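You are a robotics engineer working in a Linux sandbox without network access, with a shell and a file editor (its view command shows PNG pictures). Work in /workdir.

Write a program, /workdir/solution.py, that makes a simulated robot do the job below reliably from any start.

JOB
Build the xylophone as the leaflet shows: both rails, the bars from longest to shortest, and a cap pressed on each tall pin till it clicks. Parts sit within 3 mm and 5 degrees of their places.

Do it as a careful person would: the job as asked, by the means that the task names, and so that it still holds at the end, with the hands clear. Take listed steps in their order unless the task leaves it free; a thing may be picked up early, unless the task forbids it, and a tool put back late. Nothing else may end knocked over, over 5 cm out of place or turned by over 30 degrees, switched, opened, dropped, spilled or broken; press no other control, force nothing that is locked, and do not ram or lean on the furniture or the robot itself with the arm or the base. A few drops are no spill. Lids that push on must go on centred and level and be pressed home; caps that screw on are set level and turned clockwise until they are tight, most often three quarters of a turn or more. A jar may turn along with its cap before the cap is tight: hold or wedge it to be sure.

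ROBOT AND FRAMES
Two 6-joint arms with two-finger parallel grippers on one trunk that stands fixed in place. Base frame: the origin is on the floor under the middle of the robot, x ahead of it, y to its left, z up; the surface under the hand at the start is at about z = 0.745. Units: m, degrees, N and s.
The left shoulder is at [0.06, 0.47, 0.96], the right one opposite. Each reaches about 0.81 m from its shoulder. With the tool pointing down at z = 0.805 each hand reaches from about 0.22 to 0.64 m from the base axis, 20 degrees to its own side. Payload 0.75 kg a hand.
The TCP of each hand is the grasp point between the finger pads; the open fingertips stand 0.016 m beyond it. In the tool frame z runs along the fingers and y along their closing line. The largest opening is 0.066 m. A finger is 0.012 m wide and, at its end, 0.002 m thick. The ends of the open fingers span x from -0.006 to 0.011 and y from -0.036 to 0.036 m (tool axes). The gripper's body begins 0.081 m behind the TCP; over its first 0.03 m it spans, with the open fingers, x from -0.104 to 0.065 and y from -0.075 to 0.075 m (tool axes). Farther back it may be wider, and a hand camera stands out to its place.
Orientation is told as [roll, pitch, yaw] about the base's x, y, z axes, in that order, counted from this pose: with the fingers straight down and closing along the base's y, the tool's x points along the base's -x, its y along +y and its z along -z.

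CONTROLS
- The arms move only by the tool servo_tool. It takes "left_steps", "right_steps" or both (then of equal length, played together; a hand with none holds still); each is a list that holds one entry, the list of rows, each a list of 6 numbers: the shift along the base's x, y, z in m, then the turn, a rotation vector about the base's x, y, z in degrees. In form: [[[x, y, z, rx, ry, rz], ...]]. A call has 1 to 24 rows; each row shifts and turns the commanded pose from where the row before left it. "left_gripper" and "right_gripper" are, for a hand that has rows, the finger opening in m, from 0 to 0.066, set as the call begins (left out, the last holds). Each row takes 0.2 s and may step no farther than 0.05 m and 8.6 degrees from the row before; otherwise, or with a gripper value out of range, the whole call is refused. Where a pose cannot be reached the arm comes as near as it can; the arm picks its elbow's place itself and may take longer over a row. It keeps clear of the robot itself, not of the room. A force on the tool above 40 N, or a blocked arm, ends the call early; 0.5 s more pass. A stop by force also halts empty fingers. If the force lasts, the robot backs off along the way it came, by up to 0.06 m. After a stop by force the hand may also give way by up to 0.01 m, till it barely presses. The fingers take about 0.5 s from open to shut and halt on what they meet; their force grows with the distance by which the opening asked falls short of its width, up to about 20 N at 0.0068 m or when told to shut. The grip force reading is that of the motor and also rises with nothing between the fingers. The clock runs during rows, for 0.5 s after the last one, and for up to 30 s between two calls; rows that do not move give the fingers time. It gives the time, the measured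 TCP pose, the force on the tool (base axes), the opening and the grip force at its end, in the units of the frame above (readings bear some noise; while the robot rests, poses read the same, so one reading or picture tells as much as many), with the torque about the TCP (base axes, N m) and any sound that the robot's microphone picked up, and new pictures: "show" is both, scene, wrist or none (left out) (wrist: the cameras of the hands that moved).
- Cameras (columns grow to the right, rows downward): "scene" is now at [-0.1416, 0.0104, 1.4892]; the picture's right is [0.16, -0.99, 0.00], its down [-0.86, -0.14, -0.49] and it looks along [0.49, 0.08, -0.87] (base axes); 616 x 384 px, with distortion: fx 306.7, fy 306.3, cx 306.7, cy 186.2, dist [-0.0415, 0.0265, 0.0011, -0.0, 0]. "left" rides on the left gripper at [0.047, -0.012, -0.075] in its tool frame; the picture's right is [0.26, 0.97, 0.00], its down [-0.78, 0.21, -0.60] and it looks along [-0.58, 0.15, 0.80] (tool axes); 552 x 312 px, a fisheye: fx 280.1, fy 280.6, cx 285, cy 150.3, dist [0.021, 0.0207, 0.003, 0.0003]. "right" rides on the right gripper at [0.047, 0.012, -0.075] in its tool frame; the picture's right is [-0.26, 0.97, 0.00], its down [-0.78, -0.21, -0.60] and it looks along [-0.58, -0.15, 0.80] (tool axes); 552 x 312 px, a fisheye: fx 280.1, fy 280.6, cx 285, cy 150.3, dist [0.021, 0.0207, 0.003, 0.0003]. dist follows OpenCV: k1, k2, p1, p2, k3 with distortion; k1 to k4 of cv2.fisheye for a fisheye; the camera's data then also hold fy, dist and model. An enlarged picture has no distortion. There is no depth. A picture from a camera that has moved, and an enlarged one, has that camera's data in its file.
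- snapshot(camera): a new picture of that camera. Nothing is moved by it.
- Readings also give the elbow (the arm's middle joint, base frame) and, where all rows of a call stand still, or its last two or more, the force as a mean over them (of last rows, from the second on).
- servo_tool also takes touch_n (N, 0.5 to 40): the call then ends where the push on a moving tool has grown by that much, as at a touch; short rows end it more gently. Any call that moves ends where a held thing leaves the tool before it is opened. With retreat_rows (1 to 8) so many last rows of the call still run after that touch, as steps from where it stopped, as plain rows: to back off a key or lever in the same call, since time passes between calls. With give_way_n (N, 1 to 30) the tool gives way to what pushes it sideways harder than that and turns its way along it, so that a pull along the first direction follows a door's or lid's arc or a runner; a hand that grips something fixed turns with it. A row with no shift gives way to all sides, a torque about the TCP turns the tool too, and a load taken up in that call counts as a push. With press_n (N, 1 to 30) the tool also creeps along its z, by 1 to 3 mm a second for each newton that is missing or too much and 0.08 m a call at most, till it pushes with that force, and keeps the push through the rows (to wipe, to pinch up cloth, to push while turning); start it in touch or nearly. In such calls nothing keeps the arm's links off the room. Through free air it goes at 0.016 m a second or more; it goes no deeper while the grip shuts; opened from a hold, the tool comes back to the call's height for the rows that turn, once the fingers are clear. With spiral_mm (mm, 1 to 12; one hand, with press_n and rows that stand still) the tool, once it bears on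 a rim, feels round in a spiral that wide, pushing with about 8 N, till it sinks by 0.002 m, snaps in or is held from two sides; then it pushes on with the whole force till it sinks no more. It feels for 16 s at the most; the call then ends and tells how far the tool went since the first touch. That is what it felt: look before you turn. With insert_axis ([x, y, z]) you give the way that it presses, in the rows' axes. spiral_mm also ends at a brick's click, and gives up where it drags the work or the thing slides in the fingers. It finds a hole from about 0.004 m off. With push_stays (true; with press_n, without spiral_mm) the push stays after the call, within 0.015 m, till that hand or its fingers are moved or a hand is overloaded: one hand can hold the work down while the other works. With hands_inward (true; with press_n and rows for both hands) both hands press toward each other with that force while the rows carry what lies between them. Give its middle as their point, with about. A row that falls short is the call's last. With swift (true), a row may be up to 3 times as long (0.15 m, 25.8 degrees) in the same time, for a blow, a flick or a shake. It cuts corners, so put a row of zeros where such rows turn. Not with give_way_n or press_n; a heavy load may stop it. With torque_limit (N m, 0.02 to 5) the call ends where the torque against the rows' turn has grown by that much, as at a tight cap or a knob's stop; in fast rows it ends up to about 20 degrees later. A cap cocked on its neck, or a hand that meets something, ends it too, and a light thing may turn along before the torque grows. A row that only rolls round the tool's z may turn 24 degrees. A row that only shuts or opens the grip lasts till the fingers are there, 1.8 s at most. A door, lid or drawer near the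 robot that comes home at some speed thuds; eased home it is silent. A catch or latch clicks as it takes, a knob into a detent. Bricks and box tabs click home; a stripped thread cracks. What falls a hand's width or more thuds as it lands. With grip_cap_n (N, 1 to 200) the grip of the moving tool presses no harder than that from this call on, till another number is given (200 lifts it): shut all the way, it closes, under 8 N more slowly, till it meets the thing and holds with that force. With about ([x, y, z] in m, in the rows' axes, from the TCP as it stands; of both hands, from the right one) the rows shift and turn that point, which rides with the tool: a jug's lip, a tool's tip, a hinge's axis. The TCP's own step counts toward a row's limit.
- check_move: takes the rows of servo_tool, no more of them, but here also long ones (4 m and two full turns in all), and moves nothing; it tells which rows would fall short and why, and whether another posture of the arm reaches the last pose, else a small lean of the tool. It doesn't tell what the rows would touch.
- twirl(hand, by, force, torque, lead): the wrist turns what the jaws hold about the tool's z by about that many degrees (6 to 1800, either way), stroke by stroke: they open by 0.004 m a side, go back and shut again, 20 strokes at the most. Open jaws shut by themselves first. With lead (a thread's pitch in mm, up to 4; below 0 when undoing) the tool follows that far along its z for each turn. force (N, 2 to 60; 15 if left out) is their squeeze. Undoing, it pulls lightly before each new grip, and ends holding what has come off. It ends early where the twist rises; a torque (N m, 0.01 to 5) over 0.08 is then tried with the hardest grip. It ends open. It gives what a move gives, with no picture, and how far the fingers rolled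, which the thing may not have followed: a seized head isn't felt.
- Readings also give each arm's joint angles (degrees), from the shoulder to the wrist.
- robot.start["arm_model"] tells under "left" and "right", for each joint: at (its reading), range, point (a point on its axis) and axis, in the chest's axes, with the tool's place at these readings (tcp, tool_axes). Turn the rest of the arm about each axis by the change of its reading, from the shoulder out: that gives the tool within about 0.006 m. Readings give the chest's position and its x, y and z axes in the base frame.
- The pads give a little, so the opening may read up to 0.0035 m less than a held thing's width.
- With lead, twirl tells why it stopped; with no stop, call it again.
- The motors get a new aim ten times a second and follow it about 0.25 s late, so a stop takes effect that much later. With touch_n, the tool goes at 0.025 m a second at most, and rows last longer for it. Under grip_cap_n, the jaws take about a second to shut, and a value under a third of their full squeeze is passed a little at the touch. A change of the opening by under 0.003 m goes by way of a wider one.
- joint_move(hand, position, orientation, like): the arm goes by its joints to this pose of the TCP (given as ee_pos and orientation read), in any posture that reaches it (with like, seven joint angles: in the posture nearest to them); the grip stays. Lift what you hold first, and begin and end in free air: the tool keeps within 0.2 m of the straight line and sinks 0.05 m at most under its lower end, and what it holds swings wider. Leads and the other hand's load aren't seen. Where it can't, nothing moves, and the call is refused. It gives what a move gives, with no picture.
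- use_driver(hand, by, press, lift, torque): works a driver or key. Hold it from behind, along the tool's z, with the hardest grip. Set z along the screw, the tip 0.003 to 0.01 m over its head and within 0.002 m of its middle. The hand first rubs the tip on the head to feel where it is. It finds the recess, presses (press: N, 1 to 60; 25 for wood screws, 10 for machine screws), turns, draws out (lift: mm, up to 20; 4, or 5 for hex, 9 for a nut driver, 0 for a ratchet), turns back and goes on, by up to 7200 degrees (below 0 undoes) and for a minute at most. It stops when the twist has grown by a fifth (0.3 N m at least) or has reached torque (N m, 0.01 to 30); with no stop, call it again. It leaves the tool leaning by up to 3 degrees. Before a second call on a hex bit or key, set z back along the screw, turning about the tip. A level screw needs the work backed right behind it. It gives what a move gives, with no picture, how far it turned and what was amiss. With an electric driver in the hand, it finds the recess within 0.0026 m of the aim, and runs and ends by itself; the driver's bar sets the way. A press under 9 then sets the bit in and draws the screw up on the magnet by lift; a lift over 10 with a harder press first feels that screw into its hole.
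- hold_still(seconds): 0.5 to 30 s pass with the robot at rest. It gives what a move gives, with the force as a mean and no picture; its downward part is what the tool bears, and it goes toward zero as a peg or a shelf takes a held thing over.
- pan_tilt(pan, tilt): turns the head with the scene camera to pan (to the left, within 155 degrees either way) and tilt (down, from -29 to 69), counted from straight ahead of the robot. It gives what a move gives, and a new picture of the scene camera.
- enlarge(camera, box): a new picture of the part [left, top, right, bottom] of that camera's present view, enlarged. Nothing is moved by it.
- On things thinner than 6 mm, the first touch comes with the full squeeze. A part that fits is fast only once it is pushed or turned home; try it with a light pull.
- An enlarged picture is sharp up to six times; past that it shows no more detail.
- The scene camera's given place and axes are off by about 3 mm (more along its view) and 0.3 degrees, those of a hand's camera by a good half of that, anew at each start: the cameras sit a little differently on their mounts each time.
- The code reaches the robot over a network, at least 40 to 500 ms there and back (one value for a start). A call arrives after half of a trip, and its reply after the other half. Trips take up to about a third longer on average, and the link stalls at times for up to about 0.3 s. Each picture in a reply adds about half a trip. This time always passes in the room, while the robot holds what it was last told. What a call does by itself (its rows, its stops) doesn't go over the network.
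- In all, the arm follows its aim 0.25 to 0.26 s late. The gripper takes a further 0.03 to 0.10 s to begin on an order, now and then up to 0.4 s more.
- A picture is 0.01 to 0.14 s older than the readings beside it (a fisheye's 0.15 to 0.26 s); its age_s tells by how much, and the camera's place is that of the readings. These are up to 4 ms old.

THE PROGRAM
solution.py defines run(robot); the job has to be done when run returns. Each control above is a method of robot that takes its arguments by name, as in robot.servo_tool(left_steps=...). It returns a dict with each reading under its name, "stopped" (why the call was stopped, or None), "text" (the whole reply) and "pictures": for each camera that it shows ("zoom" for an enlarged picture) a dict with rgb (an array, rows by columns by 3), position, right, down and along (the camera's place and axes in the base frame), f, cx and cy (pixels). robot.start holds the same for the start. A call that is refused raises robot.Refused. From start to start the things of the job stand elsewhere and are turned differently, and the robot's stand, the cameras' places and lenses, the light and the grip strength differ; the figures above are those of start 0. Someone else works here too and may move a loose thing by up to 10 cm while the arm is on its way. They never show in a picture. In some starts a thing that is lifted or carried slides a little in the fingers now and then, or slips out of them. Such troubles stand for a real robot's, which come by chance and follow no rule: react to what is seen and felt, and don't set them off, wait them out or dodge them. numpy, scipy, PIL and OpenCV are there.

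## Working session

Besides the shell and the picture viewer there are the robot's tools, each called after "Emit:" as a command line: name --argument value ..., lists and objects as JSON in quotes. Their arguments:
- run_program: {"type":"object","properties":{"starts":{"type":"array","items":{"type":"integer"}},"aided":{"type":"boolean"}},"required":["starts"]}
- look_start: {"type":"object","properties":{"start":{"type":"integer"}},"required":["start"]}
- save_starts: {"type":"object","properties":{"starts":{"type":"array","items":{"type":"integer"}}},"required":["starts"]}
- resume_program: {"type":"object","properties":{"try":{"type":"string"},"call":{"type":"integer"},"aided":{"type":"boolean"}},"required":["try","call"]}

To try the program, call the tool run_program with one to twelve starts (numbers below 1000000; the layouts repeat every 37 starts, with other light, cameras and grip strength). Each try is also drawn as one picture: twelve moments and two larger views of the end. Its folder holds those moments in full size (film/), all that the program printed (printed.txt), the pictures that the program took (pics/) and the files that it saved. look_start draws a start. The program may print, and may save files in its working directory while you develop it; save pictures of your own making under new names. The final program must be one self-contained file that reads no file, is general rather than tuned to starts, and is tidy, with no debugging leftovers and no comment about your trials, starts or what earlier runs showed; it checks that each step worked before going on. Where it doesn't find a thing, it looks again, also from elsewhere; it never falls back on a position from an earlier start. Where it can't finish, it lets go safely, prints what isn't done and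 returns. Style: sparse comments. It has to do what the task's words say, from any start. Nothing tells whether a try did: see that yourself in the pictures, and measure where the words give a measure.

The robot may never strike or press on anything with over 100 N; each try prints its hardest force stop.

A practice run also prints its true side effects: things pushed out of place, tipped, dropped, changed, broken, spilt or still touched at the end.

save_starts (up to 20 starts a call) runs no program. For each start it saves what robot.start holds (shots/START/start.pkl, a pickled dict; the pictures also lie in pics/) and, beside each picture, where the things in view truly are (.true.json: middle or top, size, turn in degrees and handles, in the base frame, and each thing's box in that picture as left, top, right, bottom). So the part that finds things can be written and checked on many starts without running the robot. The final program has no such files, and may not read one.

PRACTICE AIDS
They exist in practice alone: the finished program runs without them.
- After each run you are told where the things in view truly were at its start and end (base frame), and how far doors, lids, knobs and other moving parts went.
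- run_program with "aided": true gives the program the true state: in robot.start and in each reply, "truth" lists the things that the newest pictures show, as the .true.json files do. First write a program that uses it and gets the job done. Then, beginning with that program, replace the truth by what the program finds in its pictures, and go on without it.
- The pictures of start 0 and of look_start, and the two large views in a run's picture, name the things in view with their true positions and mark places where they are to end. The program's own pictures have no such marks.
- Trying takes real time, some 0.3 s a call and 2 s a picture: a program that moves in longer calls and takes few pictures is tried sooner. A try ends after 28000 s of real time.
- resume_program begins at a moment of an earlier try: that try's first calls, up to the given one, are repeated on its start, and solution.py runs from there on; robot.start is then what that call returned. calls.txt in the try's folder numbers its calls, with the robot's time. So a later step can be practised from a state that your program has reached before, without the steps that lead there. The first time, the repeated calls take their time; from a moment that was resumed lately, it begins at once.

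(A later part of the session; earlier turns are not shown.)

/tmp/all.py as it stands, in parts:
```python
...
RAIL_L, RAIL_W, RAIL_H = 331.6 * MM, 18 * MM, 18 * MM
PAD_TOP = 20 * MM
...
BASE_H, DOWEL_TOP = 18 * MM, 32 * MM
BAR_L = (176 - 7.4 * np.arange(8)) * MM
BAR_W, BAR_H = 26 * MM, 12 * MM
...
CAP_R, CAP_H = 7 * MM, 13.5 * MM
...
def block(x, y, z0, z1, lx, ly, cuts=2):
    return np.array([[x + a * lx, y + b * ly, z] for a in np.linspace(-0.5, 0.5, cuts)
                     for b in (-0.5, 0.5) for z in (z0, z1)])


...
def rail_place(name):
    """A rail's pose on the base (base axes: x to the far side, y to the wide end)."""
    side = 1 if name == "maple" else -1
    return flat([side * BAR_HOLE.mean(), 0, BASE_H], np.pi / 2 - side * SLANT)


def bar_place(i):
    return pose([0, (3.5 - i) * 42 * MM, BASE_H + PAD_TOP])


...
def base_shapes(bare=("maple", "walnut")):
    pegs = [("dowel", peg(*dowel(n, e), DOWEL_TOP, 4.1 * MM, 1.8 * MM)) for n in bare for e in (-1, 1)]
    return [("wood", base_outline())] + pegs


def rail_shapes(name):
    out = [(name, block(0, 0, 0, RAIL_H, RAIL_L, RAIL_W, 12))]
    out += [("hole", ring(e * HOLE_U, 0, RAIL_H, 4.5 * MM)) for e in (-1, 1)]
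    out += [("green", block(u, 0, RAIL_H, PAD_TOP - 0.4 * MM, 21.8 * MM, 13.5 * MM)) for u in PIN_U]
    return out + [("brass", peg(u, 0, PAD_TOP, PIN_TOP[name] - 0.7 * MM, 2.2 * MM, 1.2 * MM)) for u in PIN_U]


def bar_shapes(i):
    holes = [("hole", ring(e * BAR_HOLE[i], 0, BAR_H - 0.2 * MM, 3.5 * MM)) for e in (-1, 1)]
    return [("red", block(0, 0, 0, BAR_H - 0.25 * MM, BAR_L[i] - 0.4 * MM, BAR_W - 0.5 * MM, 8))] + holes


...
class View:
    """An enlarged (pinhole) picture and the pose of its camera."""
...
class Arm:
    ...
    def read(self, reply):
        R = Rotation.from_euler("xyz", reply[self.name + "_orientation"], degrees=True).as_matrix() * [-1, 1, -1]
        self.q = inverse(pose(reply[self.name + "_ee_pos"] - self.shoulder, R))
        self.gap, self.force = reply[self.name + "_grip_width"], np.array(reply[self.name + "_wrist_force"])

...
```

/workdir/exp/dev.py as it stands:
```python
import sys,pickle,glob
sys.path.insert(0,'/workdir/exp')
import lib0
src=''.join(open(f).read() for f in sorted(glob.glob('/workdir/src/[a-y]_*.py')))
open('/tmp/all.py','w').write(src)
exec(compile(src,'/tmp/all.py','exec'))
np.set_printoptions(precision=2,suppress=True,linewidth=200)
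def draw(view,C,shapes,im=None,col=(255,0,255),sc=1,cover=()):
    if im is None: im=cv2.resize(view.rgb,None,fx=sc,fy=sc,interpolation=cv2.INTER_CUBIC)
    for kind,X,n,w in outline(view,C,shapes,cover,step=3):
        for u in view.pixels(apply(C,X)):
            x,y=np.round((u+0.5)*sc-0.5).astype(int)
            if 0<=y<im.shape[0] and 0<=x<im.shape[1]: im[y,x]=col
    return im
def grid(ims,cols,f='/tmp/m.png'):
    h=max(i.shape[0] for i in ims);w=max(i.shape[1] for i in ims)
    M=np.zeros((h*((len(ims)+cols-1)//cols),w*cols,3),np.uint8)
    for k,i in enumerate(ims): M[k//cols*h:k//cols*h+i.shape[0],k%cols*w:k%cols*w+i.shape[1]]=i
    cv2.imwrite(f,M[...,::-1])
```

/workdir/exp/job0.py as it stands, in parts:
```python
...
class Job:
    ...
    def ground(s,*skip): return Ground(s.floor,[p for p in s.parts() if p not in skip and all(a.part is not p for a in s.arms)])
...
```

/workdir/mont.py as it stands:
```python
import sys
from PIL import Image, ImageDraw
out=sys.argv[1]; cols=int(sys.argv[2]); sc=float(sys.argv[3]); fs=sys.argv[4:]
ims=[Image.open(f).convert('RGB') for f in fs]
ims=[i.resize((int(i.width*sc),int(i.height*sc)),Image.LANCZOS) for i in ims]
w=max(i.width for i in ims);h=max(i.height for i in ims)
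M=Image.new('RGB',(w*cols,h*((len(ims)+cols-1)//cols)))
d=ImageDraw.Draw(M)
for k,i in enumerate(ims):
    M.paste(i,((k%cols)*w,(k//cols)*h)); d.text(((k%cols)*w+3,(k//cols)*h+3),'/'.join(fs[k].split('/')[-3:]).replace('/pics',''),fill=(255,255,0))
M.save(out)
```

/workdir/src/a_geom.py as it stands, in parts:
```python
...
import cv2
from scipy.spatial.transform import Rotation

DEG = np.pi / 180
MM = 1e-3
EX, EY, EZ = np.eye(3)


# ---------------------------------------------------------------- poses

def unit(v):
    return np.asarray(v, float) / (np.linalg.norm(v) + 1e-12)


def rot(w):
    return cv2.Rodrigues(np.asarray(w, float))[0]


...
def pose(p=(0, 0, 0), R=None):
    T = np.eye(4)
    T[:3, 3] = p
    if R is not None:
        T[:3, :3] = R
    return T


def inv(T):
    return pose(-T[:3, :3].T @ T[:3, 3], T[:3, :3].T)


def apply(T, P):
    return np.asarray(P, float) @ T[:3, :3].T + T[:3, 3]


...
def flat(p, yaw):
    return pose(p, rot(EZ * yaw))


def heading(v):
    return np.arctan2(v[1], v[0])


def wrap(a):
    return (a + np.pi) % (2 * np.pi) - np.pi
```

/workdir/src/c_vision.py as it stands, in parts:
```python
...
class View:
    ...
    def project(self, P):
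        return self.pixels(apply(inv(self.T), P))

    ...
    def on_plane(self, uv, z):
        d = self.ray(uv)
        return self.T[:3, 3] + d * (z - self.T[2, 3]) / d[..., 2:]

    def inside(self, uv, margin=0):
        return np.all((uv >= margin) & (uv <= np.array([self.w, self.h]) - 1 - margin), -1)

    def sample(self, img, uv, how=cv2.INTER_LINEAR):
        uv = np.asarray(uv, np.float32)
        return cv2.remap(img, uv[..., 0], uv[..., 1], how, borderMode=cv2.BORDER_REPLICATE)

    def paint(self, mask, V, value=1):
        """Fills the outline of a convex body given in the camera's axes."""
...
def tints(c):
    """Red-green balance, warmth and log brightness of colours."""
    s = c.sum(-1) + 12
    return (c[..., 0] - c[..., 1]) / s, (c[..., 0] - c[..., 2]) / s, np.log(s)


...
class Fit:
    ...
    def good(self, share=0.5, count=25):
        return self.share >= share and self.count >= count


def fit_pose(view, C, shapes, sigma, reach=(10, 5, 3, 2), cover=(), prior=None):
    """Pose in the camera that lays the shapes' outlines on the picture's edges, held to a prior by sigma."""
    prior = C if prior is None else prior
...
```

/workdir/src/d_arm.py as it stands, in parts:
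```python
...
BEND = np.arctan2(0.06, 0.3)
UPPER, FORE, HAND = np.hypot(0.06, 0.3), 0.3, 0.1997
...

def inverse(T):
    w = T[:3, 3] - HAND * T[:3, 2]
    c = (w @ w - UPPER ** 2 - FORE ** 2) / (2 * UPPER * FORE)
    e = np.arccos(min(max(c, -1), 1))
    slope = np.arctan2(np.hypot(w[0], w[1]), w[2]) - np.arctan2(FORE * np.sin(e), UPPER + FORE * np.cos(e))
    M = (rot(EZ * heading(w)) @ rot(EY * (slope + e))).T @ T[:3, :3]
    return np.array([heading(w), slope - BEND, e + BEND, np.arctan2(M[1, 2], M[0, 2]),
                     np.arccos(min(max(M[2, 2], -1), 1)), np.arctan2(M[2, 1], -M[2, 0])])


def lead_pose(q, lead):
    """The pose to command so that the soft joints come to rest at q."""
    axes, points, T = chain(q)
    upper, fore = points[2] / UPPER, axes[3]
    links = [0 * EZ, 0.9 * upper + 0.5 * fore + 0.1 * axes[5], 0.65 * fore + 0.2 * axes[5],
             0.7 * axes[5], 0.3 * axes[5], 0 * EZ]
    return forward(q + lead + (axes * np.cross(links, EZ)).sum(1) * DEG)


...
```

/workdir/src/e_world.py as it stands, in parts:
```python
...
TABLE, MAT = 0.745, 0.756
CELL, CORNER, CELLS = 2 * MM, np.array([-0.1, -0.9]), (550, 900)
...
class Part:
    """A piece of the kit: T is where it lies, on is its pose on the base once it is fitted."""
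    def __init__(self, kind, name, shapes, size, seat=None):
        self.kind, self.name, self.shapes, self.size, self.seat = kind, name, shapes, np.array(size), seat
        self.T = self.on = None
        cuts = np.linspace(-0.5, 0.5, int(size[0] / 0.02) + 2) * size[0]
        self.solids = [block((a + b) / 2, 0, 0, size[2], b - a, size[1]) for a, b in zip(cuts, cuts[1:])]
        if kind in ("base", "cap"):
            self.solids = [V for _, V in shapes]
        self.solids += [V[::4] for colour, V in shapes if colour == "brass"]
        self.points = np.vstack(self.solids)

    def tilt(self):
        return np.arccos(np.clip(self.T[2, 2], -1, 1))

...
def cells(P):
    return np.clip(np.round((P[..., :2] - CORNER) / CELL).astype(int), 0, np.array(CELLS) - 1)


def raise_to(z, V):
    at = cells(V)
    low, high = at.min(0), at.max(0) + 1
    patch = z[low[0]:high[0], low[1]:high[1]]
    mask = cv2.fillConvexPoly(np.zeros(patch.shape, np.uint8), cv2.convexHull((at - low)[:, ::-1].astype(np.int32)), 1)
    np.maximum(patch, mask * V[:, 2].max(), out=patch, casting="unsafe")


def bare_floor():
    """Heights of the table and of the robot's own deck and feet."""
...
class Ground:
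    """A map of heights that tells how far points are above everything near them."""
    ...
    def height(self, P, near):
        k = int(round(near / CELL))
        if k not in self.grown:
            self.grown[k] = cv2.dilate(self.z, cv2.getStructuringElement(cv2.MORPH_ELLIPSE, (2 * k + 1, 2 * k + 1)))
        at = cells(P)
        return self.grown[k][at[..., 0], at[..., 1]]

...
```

```bash
cd /workdir && cat lay2.py | head -30; python3 - <<'E'
import json,glob
for s in range(20):
    f=glob.glob(f'/workdir/shots/{s}/**/*scene*.true.json',recursive=True)[0]
    t=json.load(open(f)); t=t['things'] if isinstance(t,dict) else t
    o=[]
    for n in('base','maple','walnut'):
        for x in t:
            if n in x['name']: o.append('%s %.3f %.3f yaw %.0f tilt %.0f'%(n,*x['centre'][:2],x['yaw'],x.get('tilt',0)))
    print(s,' | '.join(o))
print(t[0])
import pickle
r=pickle.load(open('/workdir/shots/0/start.pkl','rb')); print(r['arm_model']['left']['range'])
E
```

```text
import json,sys,glob,pickle
import numpy as np
for s in range(20):
    seen={}
    for c in ['scene','left','right']:
        for t in json.load(open(f'shots/{s}/pics/000_{c}.true.json'))['things']:
            seen[(t['name'],tuple(t['centre']))]=t
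    T=list(seen.values())
    d=pickle.load(open(f'shots/{s}/start.pkl','rb'))
    b=[t for t in T if 'base' in t['name']][0]
    f=lambda t:f"{t['centre'][0]:.2f},{t['centre'][1]:.2f} y{t['yaw']:.0f} t{t['tilt']}"
    print(s,'cam',d['pictures']['scene']['position'].round(2),'f',d['pictures']['scene']['f'],'base',f(b),b['foot_top_z'][0],'|',' | '.join(t['name'][0]+' '+f(t) for t in T if 'rail' in t['name']),'| bartilt',[t['tilt'] for t in T if 'bar' in t['name'] and t['tilt']],'caps',[t['tilt'] for t in T if 'cap' in t['name']], [t['name'] for t in T if not any(k in t['name'] for k in('cap','bar','rail','base'))])
0 base 0.535 -0.020 yaw -90 tilt 0 | maple 0.418 -0.020 yaw -90 tilt 0 | walnut 0.365 -0.020 yaw -90 tilt 0
1 base 0.585 0.130 yaw -90 tilt 0 | maple 0.324 0.131 yaw -89 tilt 90 | walnut 0.419 0.101 yaw -86 tilt 0
2 base 0.542 -0.016 yaw -91 tilt 0 | maple 0.424 -0.045 yaw 84 tilt 0 | walnut 0.372 -0.014 yaw -91 tilt 0
3 base 0.592 0.022 yaw -91 tilt 0 | maple 0.475 0.024 yaw -91 tilt 0 | walnut 0.422 0.025 yaw -91 tilt 0
4 base 0.535 -0.020 yaw -90 tilt 0 | maple 0.418 -0.020 yaw -90 tilt 0 | walnut 0.365 -0.020 yaw -90 tilt 0
5 base 0.535 -0.020 yaw -90 tilt 0 | maple 0.418 -0.020 yaw -90 tilt 0 | walnut 0.365 -0.020 yaw -90 tilt 0
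6 base 0.534 0.004 yaw -92 tilt 0 | maple 0.417 0.008 yaw -92 tilt 0 | walnut 0.364 0.010 yaw -92 tilt 0
7 base 0.531 0.005 yaw -89 tilt 0 | maple 0.414 0.002 yaw -89 tilt 0 | walnut 0.361 0.001 yaw -89 tilt 0
8 base 0.535 0.030 yaw -90 tilt 0 | maple 0.418 0.030 yaw -90 tilt 0 | walnut 0.349 0.038 yaw 90 tilt 0
9 base 0.535 0.030 yaw -90 tilt 0 | maple 0.418 0.030 yaw -90 tilt 0 | walnut 0.325 0.014 yaw 80 tilt 0
10 base 0.523 0.063 yaw -90 tilt 0 | maple 0.406 0.062 yaw -90 tilt 0 | walnut 0.289 0.191 yaw 90 tilt 0
11 base 0.555 -0.026 yaw -96 tilt 0 | maple 0.418 -0.020 yaw -90 tilt 0 | walnut 0.365 -0.020 yaw -90 tilt 0
12 base 0.522 0.011 yaw -91 tilt 0 | maple 0.405 0.013 yaw -91 tilt 0 | walnut 0.352 0.014 yaw -91 tilt 0
13 base 0.485 0.080 yaw -90 tilt 0 | maple 0.368 0.080 yaw -90 tilt 0 | walnut 0.315 0.080 yaw -90 tilt 0
14 base 0.535 -0.020 yaw -90 tilt 0 | maple 0.418 -0.020 yaw -90 tilt 0 | walnut 0.365 -0.020 yaw -90 tilt 0
15 base 0.535 -0.070 yaw -90 tilt 0 | maple 0.418 -0.070 yaw -90 tilt 0 | walnut 0.365 -0.070 yaw -90 tilt 0
16 base 0.535 0.003 yaw -90 tilt 0 | maple 0.418 0.003 yaw -90 tilt 0 | walnut 0.365 0.004 yaw -90 tilt 0
17 base 0.535 -0.020 yaw -90 tilt 0 | maple 0.418 -0.020 yaw -90 tilt 0 | walnut 0.365 -0.020 yaw -90 tilt 0
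18 base 0.531 -0.032 yaw -88 tilt 0 | maple 0.414 -0.036 yaw -88 tilt 0 | walnut 0.361 -0.038 yaw -88 tilt 0
19 base 0.536 -0.011 yaw -91 tilt 0 | maple 0.419 -0.009 yaw -91 tilt 0 | walnut 0.366 -0.009 yaw -91 tilt 0
{'name': 'xylophone base', 'centre': [0.536, -0.011, 0.772], 'size': [0.36, 0.147, 0.032], 'yaw': -91.0, 'tilt': 0, 'foot_top_z': [0.756, 0.788], 'box': [294, 159, 408, 206]}
[[-175.0, 175.0], [-104.0, 70.0], [0.0, 0.0], [2.0, 178.0], [-175.0, 175.0], [-105.0, 126.0], [-175.0, 175.0]]
```

```bash
cd /workdir && python3 mont.py /tmp/m.png 3 0.8 runs/014_start0/d006.jpg runs/014_start0/d007.jpg runs/014_start0/d012.jpg runs/014_start0/d017.jpg runs/014_start0/d003.jpg start0/pics/000_left.png; cat exp/e3.py | head -30; python3 lay2.py | cut -d'|' -f4- | cut -c1-120
```

```text
def run(robot):
    g=Rig(robot); g.park()
    def K(tag,r):
        r['cmd']=g.cmd['left'][0].copy(); g.keep(tag,r)
    def rel(tag,d,n=1,**kw):
        g.cmd['left'][0]=g.cmd['left'][0]+np.array(d[:3])*n
        K(tag,robot.servo_tool(left_steps=[[list(d)+[0]*(6-len(d))]*n],**kw))
    g.go('left',[0.50,0.08,0.95])
    g.go('left',[0.50,0.08,0.85])
    for i in range(8): K('hold',robot.hold_still(seconds=0.5))
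    for i in range(2): K('hold3',robot.hold_still(seconds=3))
    for i in range(8): rel('zero',[0,0,0])
    for i in range(3): rel('zero10',[0,0,0],10)
    for ax,n in enumerate('xyz'):
        for s in (1,-1):
            d=[0,0,0]; d[ax]=0.001*s
            for i in range(10): rel(n+str(s),d)
    for i in range(6): rel('yaw',[0,0,0,0,0,0.3])
    for i in range(6): rel('-yaw',[0,0,0,0,0,-0.3])
    print(robot.check_move(left_steps=[[[0.3,0,0,0,0,0]]]))
    g.save()
 bartilt [9] caps [0, 0, 0, 90, 0] []
 bartilt [8] caps [180, 0, 0, 0, 0] []
 bartilt [8, 7, 12] caps [0, 0, 0, 0, 90] []
 bartilt [19, 7] caps [0, 0, 0, 0, 0] []
 bartilt [6] caps [0, 0, 0, 0, 90] []
 bartilt [11, 9, 9] caps [0, 0, 0, 0, 0] []
 bartilt [28, 36] caps [90, 0, 0, 0, 0] []
 bartilt [7, 35] caps [0, 0, 86, 0, 0] []
 bartilt [15, 27] caps [0, 0, 0, 0, 0] []
 bartilt [10] caps [0, 0, 0, 0, 0] []
 bartilt [] caps [0, 0, 0, 0, 90] []
 bartilt [38] caps [0, 86, 0, 0, 0] []
 bartilt [11] caps [0, 0, 0, 0, 0] []
 bartilt [] caps [0, 0, 0, 0, 0] []
 bartilt [15] caps [0, 0, 0, 0, 0] []
 bartilt [] caps [90, 0, 0, 0, 0] []
 bartilt [15, 26] caps [0, 0, 90, 0, 0] []
 bartilt [41, 15] caps [90, 0, 0, 0, 0] []
 bartilt [] caps [0, 0, 0, 0, 0] []
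 bartilt [7] caps [0, 0, 0, 0, 0] []
```

View /tmp/m.png

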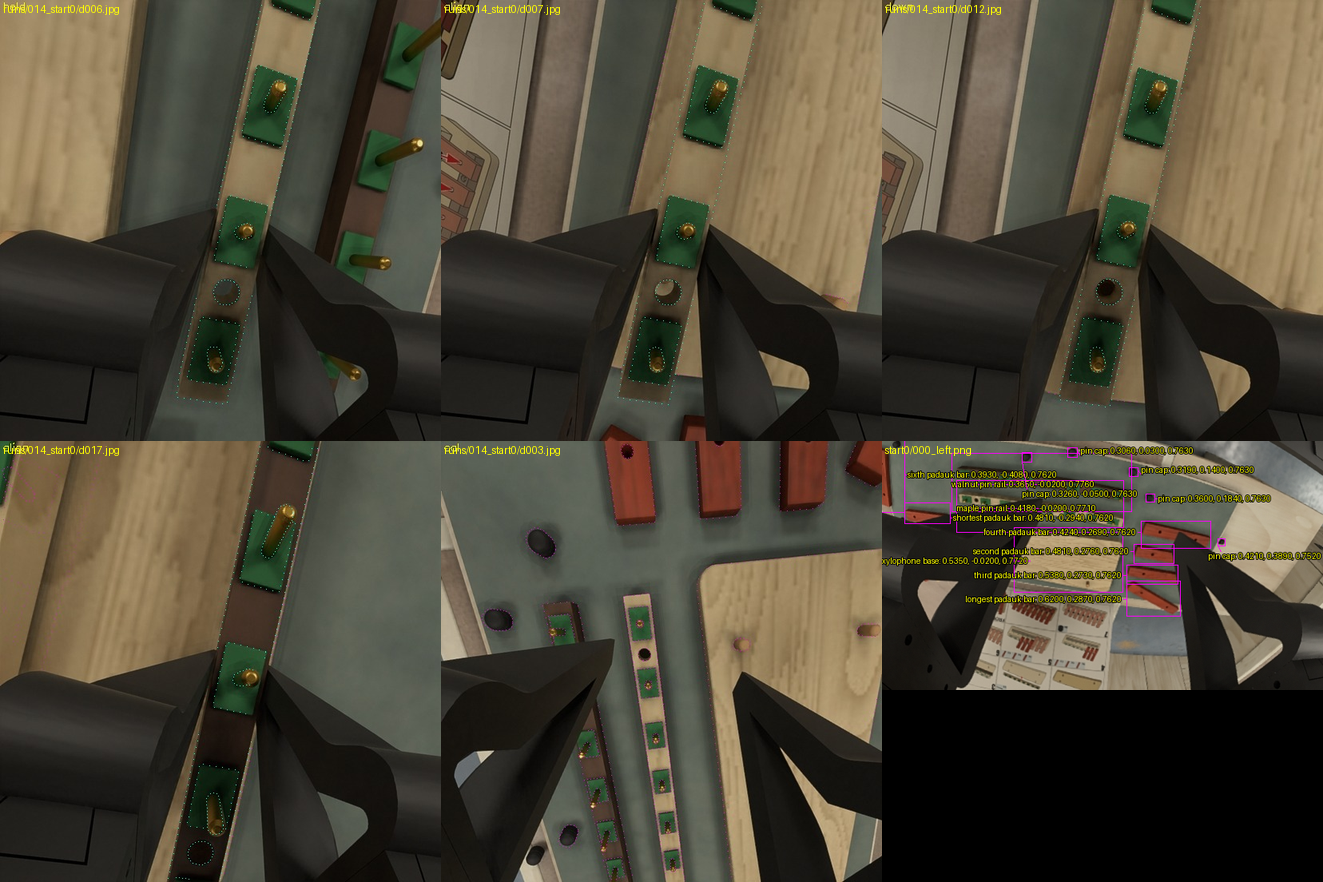

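```bash
cd /workdir && sed -n '/^def run/,$p' runs/005_start0/solution.py; grep -n "def tiles" -A18 runs/005_start0/solution.py | head -40; python3 - <<'E'
import pickle,numpy as np
L=pickle.load(open('/workdir/runs/005_start1/log.pkl','rb'))
for t,r in L:
    print(t,{k:(v['rgb'].shape,round(v['f']),round(v['cx']),round(v['cy'])) for k,v in r.get('pictures',{}).items()})
E
```

```text
def run(robot):
    g=Rig(robot); g.park()
    r=g.keep('pan',robot.pan_tilt(pan=0,tilt=50)); p=r['pictures']['scene']
    for x in (0.36,0.63):
        for y in ((0.48,0.18,-0.12,-0.40) if x<0.5 else (0.42,0.04,-0.34)):
            u,v=project(p,[x,y,0.755])[0]; w=616*p['f']/1400/2; h=w*384/616
            g.zoom('scene',[max(u-w,0),v-h,min(u+w,616),v+h])
    g.save()
park {}
pan {'scene': ((384, 616, 3), 249, 307, 186)}
zoom {'zoom': ((385, 616, 3), 1366, 1048, 30)}
zoom {'zoom': ((385, 616, 3), 1396, 592, 24)}
zoom {'zoom': ((385, 616, 3), 1398, 116, 24)}
zoom {'zoom': ((385, 616, 3), 1367, -310, 30)}
zoom {'zoom': ((385, 616, 3), 1368, 851, 325)}
zoom {'zoom': ((385, 616, 3), 1381, 359, 325)}
zoom {'zoom': ((385, 616, 3), 1371, -133, 325)}
```

```bash
cd /workdir && cat > src/f_survey.py <<'E'


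# ---------------------------------------------------------------- the head camera's survey

SHARP = 1400.0
SHEET = np.array([-1200, -420]), (2400, 800)


def stitch(tiles):
    """Pieces enlarged pictures of one camera together."""
    corner, size = SHEET
    sheet = np.zeros((size[1], size[0], 3), np.uint8)
    for tile in tiles:
        k = SHARP / tile["f"]
        M = np.c_[k * np.eye(2), -k * np.array([tile["cx"], tile["cy"]]) - corner]
        cv2.warpAffine(np.ascontiguousarray(tile["rgb"][..., :3]), M, size, sheet, cv2.INTER_LINEAR, cv2.BORDER_TRANSPARENT)
    return View({**tiles[-1], "rgb": sheet, "f": SHARP, "cx": -corner[0], "cy": -corner[1]})
E
cat > /tmp/t2.py <<'E'
exec(open('/workdir/exp/dev.py').read())
ims=[]
for s in (1,17):
    L=pickle.load(open(f'runs/005_start{s}/log.pkl','rb'))
    v=stitch([r['pictures']['zoom'] for t,r in L if t=='zoom'])
    ims.append(cv2.resize(v.rgb[:,150:2250],None,fx=.75,fy=.75,interpolation=cv2.INTER_AREA))
grid(ims,1)
E
python3 /tmp/t2.py
```

```text
(no output)
```

View /tmp/m.png

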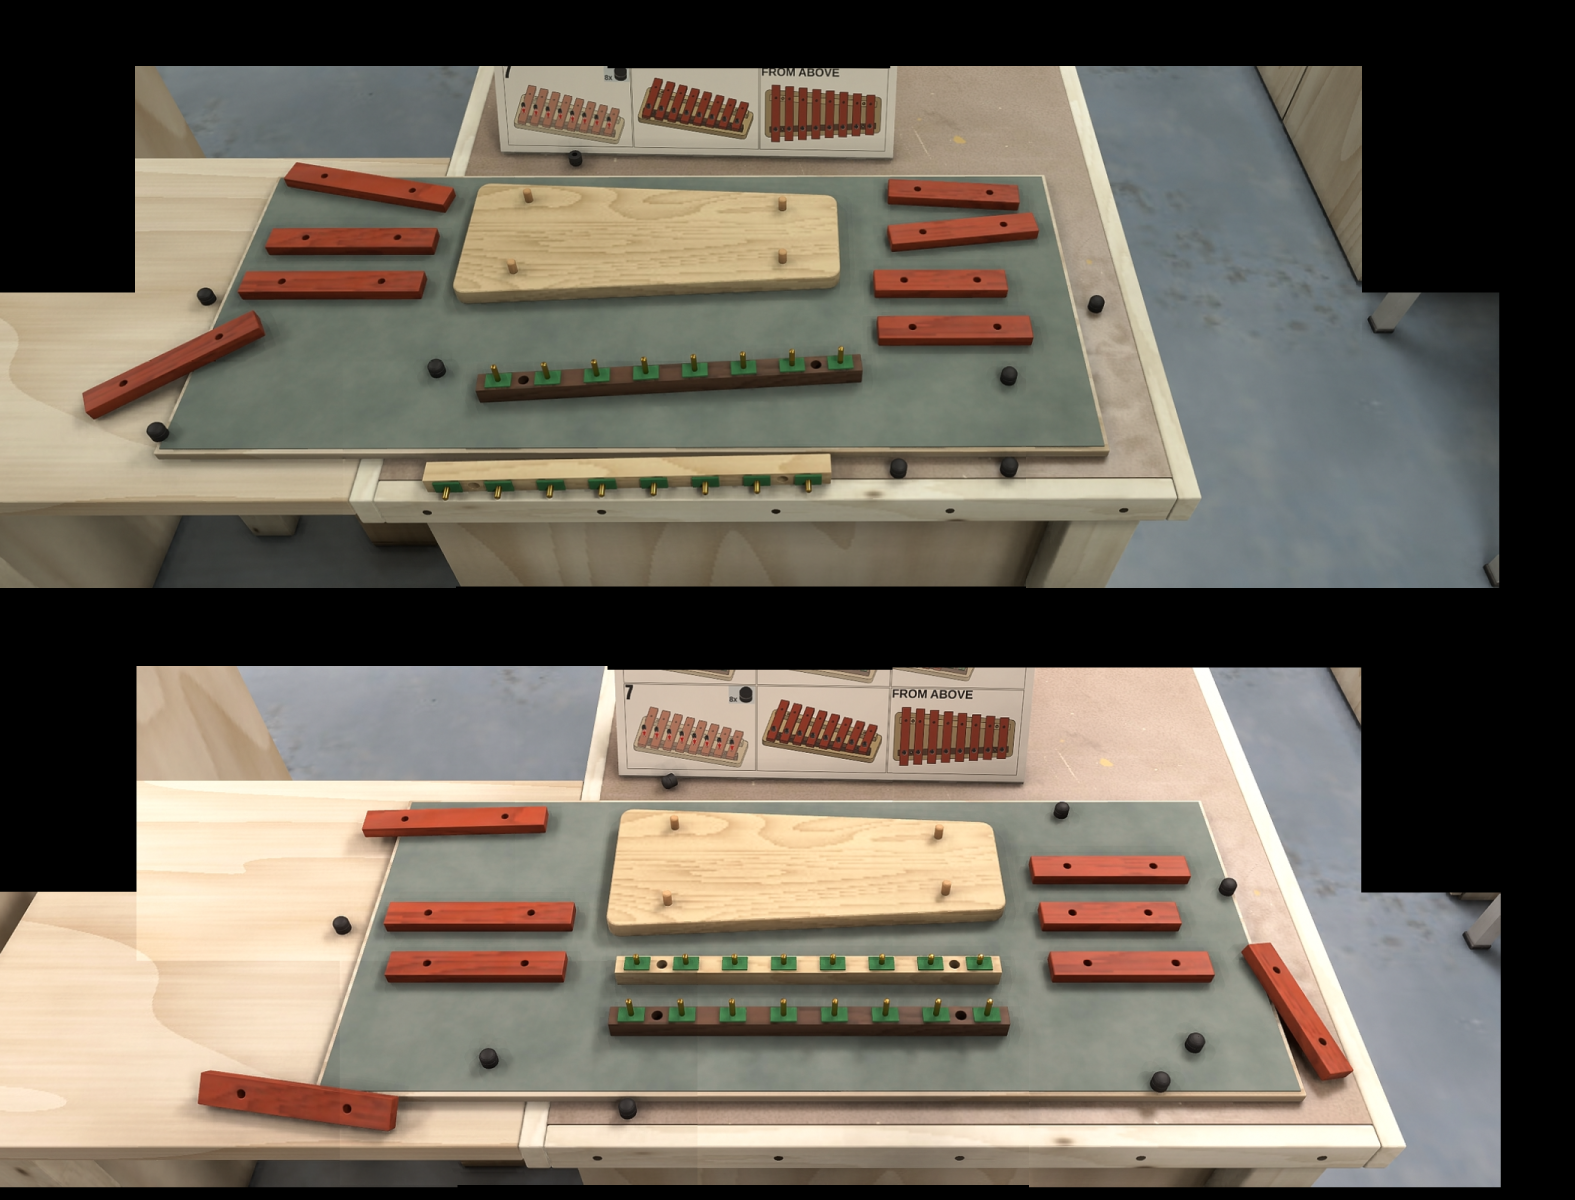

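```bash
cd /workdir
python3 - <<'E'
import re
p='/workdir/src/d_arm.py'; s=open(p).read()
a=s.index('def inverse(T):'); b=s.index('def lead_pose')
s=s[:a]+'''def inverse(T):
    """Joint angles for a tool pose from the shoulder, or for a stack of them."""
    w = T[..., :3, 3] - HAND * T[..., :3, 2]
    x, y, z = np.moveaxis(w, -1, 0)
    e = np.arccos(np.clip(((w * w).sum(-1) - UPPER ** 2 - FORE ** 2) / (2 * UPPER * FORE), -1, 1))
    bearing = np.arctan2(y, x)
    slope = np.arctan2(np.hypot(x, y), z) - np.arctan2(FORE * np.sin(e), UPPER + FORE * np.cos(e))
    M = Rotation.from_euler("ZY", np.stack([bearing, slope + e], -1)).inv().as_matrix() @ T[..., :3, :3]
    return np.stack([bearing, slope - BEND, e + BEND, np.arctan2(M[..., 1, 2], M[..., 0, 2]),
                     np.arccos(np.clip(M[..., 2, 2], -1, 1)), np.arctan2(M[..., 2, 1], -M[..., 2, 0])], -1)


'''+s[b:]
open(p,'w').write(s)
E
cat > src/f_survey.py <<'E'


# ---------------------------------------------------------------- finding the parts

SHARP = 1400.0
SHEET = np.array([-1200, -350]), (2400, 750)


def stitch(tiles):
    corner, size = SHEET
    sheet = np.full((size[1], size[0], 3), 255, np.uint8)
    for tile in tiles:
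        k = SHARP / tile["f"]
        M = np.c_[k * np.eye(2), -k * np.array([tile["cx"], tile["cy"]]) - corner]
        cv2.warpAffine(np.ascontiguousarray(tile["rgb"][..., :3]), M, size, sheet, cv2.INTER_LINEAR, cv2.BORDER_TRANSPARENT)
    return View({**tiles[-1], "rgb": sheet, "f": SHARP, "cx": -corner[0], "cy": -corner[1]})


def panorama(robot, tilt):
    """One sharp picture of the whole table, pieced together from enlarged ones of the head camera."""
    pic = robot.pan_tilt(pan=0, tilt=tilt)["pictures"]["scene"]
    size, tiles = np.array(pic["rgb"].shape[1::-1]), []
    for v in (-160, 205):
        for u in (-885, -295, 295, 885):
            d = np.array([u, v]) / SHARP
            middle = np.array([pic["cx"], pic["cy"]]) + pic["f"] * d * np.polyval([*pic["dist"][1::-1], 1], d @ d)
            box = np.clip(middle + np.array([[-0.5], [0.5]]) * size * pic["f"] / SHARP, 0, size)
            tiles.append(robot.enlarge(camera="scene", box=[int(round(b)) for b in box.ravel()])["pictures"]["zoom"])
    return stitch(tiles)


def disc(radius):
    k = 2 * int(round(radius / CELL)) + 1
    return cv2.getStructuringElement(cv2.MORPH_ELLIPSE, (k, k))


def opened(mask, radius):
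    return cv2.morphologyEx(mask.astype(np.uint8), cv2.MORPH_OPEN, disc(radius))


def blobs(mask, least):
    """The places of the cells of each connected patch larger than least (m2), the largest first."""
    count, labels, stats, _ = cv2.connectedComponentsWithStats(mask.astype(np.uint8))
    order = sorted(range(1, count), key=lambda k: -stats[k, 4])
    return [np.argwhere(labels == k) * CELL + CORNER for k in order if stats[k, 4] * CELL ** 2 > least]


def rectangle(P):
    """Middle, heading of the long side, length and width of the smallest rectangle round the points."""
    middle, (a, b), angle = cv2.minAreaRect(P.astype(np.float32))
    return np.array(middle), angle * DEG + (np.pi / 2 if a < b else 0), max(a, b), min(a, b)


def strip(P, width):
    """The strip of that width that holds most points: its middle, heading, length and which points."""
    best = (-1,)
    for yaw in np.arange(180) * DEG:
        v = P @ [-np.sin(yaw), np.cos(yaw)]
        k = int(width / MM)
        counts = np.convolve(np.bincount(((v - v.min()) / MM).astype(int)), np.r_[np.ones(k), -np.ones(4)])
        if counts.max() > best[0]:
            best = (counts.max(), yaw, v, v.min() + (counts.argmax() + 1 - k / 2) * MM)
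    _, yaw, v, level = best
    held = np.abs(v - level) < width / 2
    along, across = np.array([np.cos(yaw), np.sin(yaw)]), np.array([-np.sin(yaw), np.cos(yaw)])
    u = P[np.abs(v - level) < width / 3] @ along if np.any(np.abs(v - level) < width / 3) else P[held] @ along
    return along * (u.min() + u.max()) / 2 + across * v[held].mean(), yaw, np.ptp(u), np.abs(v - level) < 0.8 * width


def resting(part, T, ground):
    """T lowered and tipped till the part lies on the ground."""
    corners = apply(T, part.body) - T[:3, 3]
    P = corners[np.argsort(corners[:, 2])[:len(corners) // 2]]
    P = np.vstack([P, (P[:, None] + P[None]).reshape(-1, 3) / 2])
    middle = P.mean(0)
    heights = ground.height(P + T[:3, 3], 0)
    plane = linprog([1, 0, 0], -np.c_[np.ones(len(P)), (P - middle)[:, :2]], -heights, bounds=[(0, 2), (-0.9, 0.9), (-0.9, 0.9)]).x
    R = rot(np.cross(EZ, unit([-plane[1], -plane[2], 1])))
    return pose([*(T[:2, 3] + middle[:2]), plane[0]]) @ pose(-R @ middle, R @ T[:3, :3])


class Search:
    """Looks for parts in one picture, through maps of it as seen from above."""

    def __init__(self, view):
        self.view = view
        self.taken = view.hidden.copy()

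    def above(self, img, z):
        at = np.moveaxis(np.indices(CELLS), 0, -1) * CELL + CORNER
        uv = self.view.project(np.dstack([at, np.full(CELLS, z)]))
        near = self.view.inside(uv) & (at[..., 0] > 0.2) & (at[..., 0] < 0.8)
        return self.view.sample(img, uv) * near.reshape(CELLS + (1,) * (img.ndim - 2))

    def free(self, mask, z):
        return self.above((mask * (cv2.dilate(self.taken, np.ones((7, 7))) == 0)).astype(np.float32), z) > 0.5

    def take(self, T, shapes):
        for _, V in shapes:
            self.view.paint(self.taken, apply(inv(self.view.T) @ T, V))

    def lay(self, T, shapes, sigma, reach=(14, 9, 5, 3, 2)):
        fit = fit_pose(self.view, inv(self.view.T) @ T, shapes, sigma, reach)
        fit.T = self.view.T @ fit.C
        return fit

    def lifted(self, xy, z, new_z):
        """The point seen at xy on the level z, if it lies on the level new_z instead."""
        return self.view.on_plane(self.view.project(np.r_[xy, z]), new_z)

    def mat(self):
        """The mat's pose and size, and the map of what has its colour."""
        colours = np.dstack(tints(self.above(self.view.img, MAT)))
        (x0, y0), (x1, y1) = cells(np.array([[0.33, -0.35], [0.6, 0.35]]))
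        inner = colours[x0:x1, y0:y1].reshape(-1, 3)
        usual = np.median(inner[inner[:, 0] <= np.percentile(inner[:, 0], 40)], 0)
        mask = opened(np.linalg.norm((colours - usual) / [0.02, 0.028, 0.9], axis=2) < 1, 4 * MM)
        patches = blobs(mask, 0.02)
        if not patches:
            raise Trouble("the mat is not in sight")
        middle, yaw, length, depth = rectangle(patches[0])
        return flat([*middle, MAT], wrap(2 * yaw - np.pi) / 2), np.array([depth, length]) + 0.007

    def base(self, mat, size, shapes):
        rg, warm, _ = tints(self.above(self.view.img, MAT + BASE_H))
        on_mat = np.zeros(CELLS, np.float32)
        raise_to(on_mat, apply(mat, block(0, 0, 0, 0, *size - 0.02)))
        wood = cv2.morphologyEx(((warm > 0.035) * (on_mat > 0)).astype(np.uint8), cv2.MORPH_CLOSE, disc(4 * MM))
        fits = []
        for P in blobs(opened(wood, 0.035), 0.02):
            middle, yaw, _, _ = rectangle(P)
            for turn in (-90, 90, -93, 93, -87, 87):
                T = flat([*middle, MAT], yaw + turn * DEG)
                fits.append(self.lay(T, shapes, [0.02, 0.02, 0.2 * MM, 0.1 * DEG, 0.1 * DEG, 0.1], (24, 14, 9, 5, 3, 2)))
        return max(fits, key=lambda fit: fit.share, default=None)

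    def lying(self, part, middle, z, R, ground):
        """Fits a part that was seen about middle on the level z and lies on the ground, turned like R."""
        fits, seen = [], ground.height(np.r_[middle, 0], 0.012)
        for floor in {float(ground.height(np.r_[middle, 0], 0)), float(seen), float(ground.height(self.lifted(middle, z, TABLE), 0))}:
            T = pose(self.lifted(middle, z, floor + part.size[2] / 2) - R[:, 2] * part.size[2] / 2, R)
            for reach in ((14, 9, 5), (7, 4, 3, 2)):
                rest = resting(part, T, ground)
                loose = 1 + 12 * (abs(rest[2, :3] @ R[2]) < 0.999)
                sigma = np.r_[np.where(np.abs(R[2]) > 0.5, 0.5 * MM, 0.01), loose * DEG, 0.15 * loose * DEG, 0.1]
                sigma[4:] = sigma[4:][::-1] if abs(R[2, 2]) < 0.5 else sigma[4:]
                fit = self.lay(rest, part.shapes, sigma, reach)
                T = pose(fit.T[:3, 3], rot(EZ * wrap(heading(fit.T[:3, 0]) - heading(R[:, 0]))) @ R)
            fits.append(fit)
        return max(fits, key=Fit.worth)

    def rails(self, rails, ground):
        rg, warm, lum = tints(self.view.img)
        z = MAT + RAIL_H
        for mask in (rg < -0.11, (warm > 0.27) & (rg < 0.15)):
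            P = np.argwhere(self.free(mask, z)) * CELL + CORNER
            for _ in range(3):
                missing = [rail for rail in rails if rail.T is None]
                if len(P) < 12 or not missing:
                    break
                middle, yaw, _, held = strip(P, 0.016)
                P = P[~held]
                fits = []
                for roll in (0, np.pi / 2, -np.pi / 2):
                    R = rot(EZ * yaw) @ rot(EX * roll)
                    centre = self.lifted(middle, z, MAT + 0.009 + 0.011 * R[2, 2]) - 0.011 * R[:, 2]
                    fits += [(self.lying(rail, centre[:2], centre[2], R, ground), rail) for rail in missing]
                fit, rail = max(fits, key=lambda pair: pair[0].worth())
                if fit.good(0.5, 80):
                    rail.T = fit.T
                    self.take(rail.T, rail.shapes)

    def bars(self, bars, ground):
        z, found = MAT + BAR_H / 2, []
        for P in blobs(opened(self.free(tints(self.view.img)[0] > 0.2, z), 4 * MM), 0.001):
            while len(P) * CELL ** 2 > 0.001 and bars:
                middle, yaw, length, held = strip(P, 0.032)
                P = P[~held]
                near = [bar for bar in bars if abs(bar.size[0] - length) < 0.035]
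                fits = {bar: self.lying(bar, middle, z, rot(EZ * yaw), ground) for bar in near}
                if any(fit.good(0.45, 30) for fit in fits.values()):
                    found.append(fits)
        worth = np.array([[fits[bar].worth() if bar in fits else 0 for bar in bars] for fits in found]).reshape(len(found), len(bars))
        for row, column in zip(*linear_sum_assignment(-worth)):
            if worth[row, column] > 0:
                bars[column].T = found[row][bars[column]].T
                self.take(bars[column].T, bars[column].shapes)

    def caps(self, ground):
        """The middles of the dark lumps that have a cap's size."""
        rg, warm, lum = tints(self.view.img)
        z = MAT + 0.002
        around = cv2.medianBlur(np.uint8(self.above(lum, z) * 36), 21) / 36
        dark = self.free((np.abs(rg) < 0.07) & (np.abs(warm) < 0.1), z) & (self.above(lum, z) < around - 0.5)
        out = []
        for P in blobs(opened(dark, 4 * MM), 110 * MM ** 2):
            count = max(int(len(P) * CELL ** 2 / (300 * MM ** 2) + 0.3), 1)
            _, yaw, length, width = rectangle(P)
            if width < 0.010 or length > 0.026 * count or count > 2:
                continue
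            for share in np.array_split(P[np.argsort(P @ [np.cos(yaw), np.sin(yaw)])], count):
                floor = ground.height(self.lifted(share.mean(0), z, MAT + CAP_R), 0)
                out.append(self.lifted(share.mean(0), z, floor + CAP_R))
        return out
E
python3 - <<'E'
p='/workdir/src/a_geom.py'; s=open(p).read()
s=s.replace("from scipy.spatial.transform import Rotation\n","from scipy.optimize import linear_sum_assignment, linprog\nfrom scipy.spatial.transform import Rotation\n")
s=s.replace("EX, EY, EZ = np.eye(3)\n",'EX, EY, EZ = np.eye(3)\n\n\nclass Trouble(Exception):\n    """A step did not work."""\n')
open(p,'w').write(s)
p='/workdir/src/c_vision.py'; s=open(p).read()
s=s.replace("""        return self.share >= share and self.count >= count
""","""        return self.share >= share and self.count >= count

    def worth(self):
        return self.share * (1 - 0.25 * min(self.rms, 1.3) ** 2)
""")
open(p,'w').write(s)
p='/workdir/src/e_world.py'; s=open(p).read()
s=s.replace("""        if kind in ("base", "cap"):""","""        self.body = block(0, 0, 0, min(size[2], RAIL_H), size[0], size[1], 9)
        if kind in ("base", "cap"):""")
open(p,'w').write(s)
E
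cat > exp/sv.py <<'E'
exec(open('/workdir/exp/dev.py').read())
import json,time
names=['longest','second','third','fourth','fifth','sixth','seventh','shortest']
def truth(s):
    seen={}
    for c in ['scene','left','right']:
        for t in json.load(open(f'shots/{s%37}/pics/000_{c}.true.json'))['things']: seen[(t['name'],tuple(t['centre']))]=t
    return list(seen.values())
ims=[]
for s in map(int,sys.argv[1:]):
    L=pickle.load(open(f'runs/005_start{s}/log.pkl','rb'))
    v=stitch([r['pictures']['zoom'] for t,r in L if t=='zoom']); t0=time.time()
    S=Search(v); mat,size=S.mat(); floor=bare_floor(); raise_to(floor,apply(mat,block(0,0,0,0,*size)))
    base=Part('base','base',base_shapes(),(0.147,0.36,BASE_H)); f=S.base(mat,size,base.shapes); base.T=f.T; S.take(base.T,base.shapes)
    rails=[Part('rail',n,rail_shapes(n),(RAIL_L,RAIL_W,PAD_TOP),rail_place(n)) for n in('maple','walnut')]
    bars=[Part('bar',names[i],bar_shapes(i),(BAR_L[i],BAR_W,BAR_H),bar_place(i)) for i in range(8)]
    G=Ground(floor,[base]); t1=time.time(); S.rails(rails,G); t2=time.time(); S.bars(bars,G); t3=time.time(); caps=S.caps(G)
    print(s,'mat',mat[:2,3].round(3)*1000,size*1000,'%.1f'%(heading(mat[:,0])/DEG),'base',f.share,'caps',len(caps),'t %.1f %.1f %.1f %.1f'%(t1-t0,t2-t1,t3-t2,time.time()-t3))
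    im=v.rgb.copy(); T=truth(s); o=[]
    for p in [base]+rails+bars:
        if p.T is None: o.append(p.name+' MISSING'); continue
        t=[t for t in T if p.name in t['name']][0]; draw(v,inv(v.T)@p.T,p.shapes,im); fit=S.lay(p.T,p.shapes,[1e-4]*6,(2,))
        e=(p.middle()[:2]-t['centre'][:2])*1000
        o.append('%s %.0f,%.0f t%.0f/%d s%.2f'%(p.name[:3],*e,p.tilt()/DEG,t['tilt'],fit.share))
    print('   ',' | '.join(o))
    for c in caps: cv2.circle(im,tuple(np.int32(v.project(c))),22,(255,255,0),2)
    cv2.polylines(im,[np.int32(v.project(apply(mat,block(0,0,0,0,*size)[[0,2,6,4]])))],True,(0,255,255))
    ims.append(cv2.resize(im[50:,200:2200],None,fx=.45,fy=.45,interpolation=cv2.INTER_AREA))
grid(ims,2)
E
python3 exp/sv.py 0 1 6 7 9 10 11 17
```

```text
0 mat [470. -23.] [335. 793.] 0.0 base 0.9606741573033708 caps 8 t 0.8 1.7 3.5 0.4
    bas 1,-3 t0/0 s0.96 | map 0,-3 t0/0 s0.97 | wal 1,-3 t1/0 s0.97 | lon 0,-3 t0/0 s1.00 | sec 0,-3 t0/0 s1.00 | thi 0,-4 t0/0 s1.00 | fou 0,-4 t0/0 s1.00 | fif 1,-3 t0/0 s1.00 | six 1,-3 t0/0 s1.00 | sev 1,-3 t9/9 s0.99 | sho 1,-3 t0/0 s1.00
1 mat [518. 132.] [338.11 798.9 ] 0.2 base 0.9942528735632183 caps 9 t 0.6 1.7 3.8 0.3
    bas -1,2 t0/0 s0.99 | map 3,0 t90/90 s0.69 | wal -2,1 t0/0 s0.98 | lon -2,3 t0/0 s1.00 | sec -2,3 t0/0 s1.00 | thi -2,2 t0/0 s1.00 | fou -3,3 t7/8 s1.00 | fif 0,1 t0/0 s1.00 | six -0,1 t0/0 s1.00 | sev 0,1 t0/0 s1.00 | sho -0,1 t0/0 s1.00
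6 mat [465.   8.] [335.53 795.05] -1.8 base 0.9720670391061452 caps 10 t 0.5 1.7 3.9 0.3
    bas -4,2 t0/0 s0.94 | map -3,2 t1/0 s0.97 | wal -3,1 t1/0 s0.97 | lon -4,2 t0/0 s0.99 | sec -4,1 t0/0 s1.00 | thi -4,1 t0/0 s0.99 | fou -4,2 t0/0 s1.00 | fif -4,3 t0/0 s0.95 | six -3,3 t0/0 s0.96 | sev -9,6 t30/28 s0.73 | sho -1,2 t38/36 s0.97
7 mat [465.  -4.] [336.61 794.7 ] 1.7 base 0.7821229050279329 caps 14 t 0.6 1.6 4.1 0.4
    bas -2,-5 t0/0 s0.77 | map -1,-5 t0/0 s0.87 | wal 0,-5 t1/0 s0.89 | lon -3,-7 t0/0 s0.97 | sec -4,-8 t0/0 s0.87 | thi -1,-8 t9/7 s0.99 | fou -2,-7 t0/0 s0.88 | fif 1,-5 t0/0 s1.00 | six 2,-4 t0/0 s0.99 | sev 1,-4 t0/0 s1.00 | sho 2,-4 t25/35 s0.91
9 mat [473.  24.] [341. 803.] 0.0 base 0.6292134831460674 caps 9 t 0.6 1.8 3.7 0.3
    bas 4,-6 t0/0 s0.63 | map 3,-4 t0/0 s0.78 | wal 2,-4 t1/0 s0.76 | lon 3,-2 t0/0 s0.97 | sec 1,-2 t0/0 s1.00 | thi 2,-2 t0/0 s1.00 | fou 2,-3 t0/0 s1.00 | fif 6,-8 t0/0 s1.00 | six 5,-10 t0/0 s0.93 | sev 8,-8 t8/10 s0.99 | sho 5,-7 t0/0 s1.00
10 mat [462.  62.] [336.63 795.67] 0.2 base 0.9888268156424581 caps 8 t 0.7 2.9 3.3 0.3
    bas 4,-1 t0/0 s0.99 | map 4,-0 t0/0 s0.97 | walnut MISSING | lon 5,-1 t0/0 s1.00 | sec 4,-1 t0/0 s1.00 | thi 4,-1 t0/0 s1.00 | fou 4,-0 t0/0 s0.99 | fif 5,-0 t0/0 s1.00 | six 4,-1 t0/0 s0.96 | sev 5,-1 t0/0 s0.98 | sho 5,-0 t0/0 s1.00
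11 mat [475. -21.] [338.55 797.93] -0.2 base 0.8228571428571428 caps 8 t 0.7 1.8 3.5 0.4
    bas 7,-1 t0/0 s0.82 | map 6,-1 t0/0 s0.96 | wal 6,-1 t0/0 s0.98 | lon 7,0 t23/38 s0.83 | sec 7,-0 t0/0 s1.00 | thi 7,-0 t0/0 s1.00 | fou 6,-0 t0/0 s1.00 | fif 7,-2 t0/0 s1.00 | six 7,-2 t0/0 s0.99 | sev 7,-2 t0/0 s1.00 | sho 6,-1 t0/0 s0.99
17 mat [479. -18.] [344.45 808.07] 0.3 base 0.5536723163841808 caps 8 t 0.6 1.7 4.7 0.3
    bas 9,1 t0/0 s0.54 | map -46,2 t1/0 s0.68 | wal 60,3 t0/0 s0.54 | lon 11,7 t0/0 s0.96 | sec 8,6 t0/0 s0.95 | thi 6,8 t33/41 s0.67 | fou 7,5 t0/0 s0.96 | fif 10,-1 t0/0 s1.00 | six 8,-0 t0/0 s0.97 | sev 7,-2 t14/15 s0.92 | sho 9,-1 t0/0 s1.00
```

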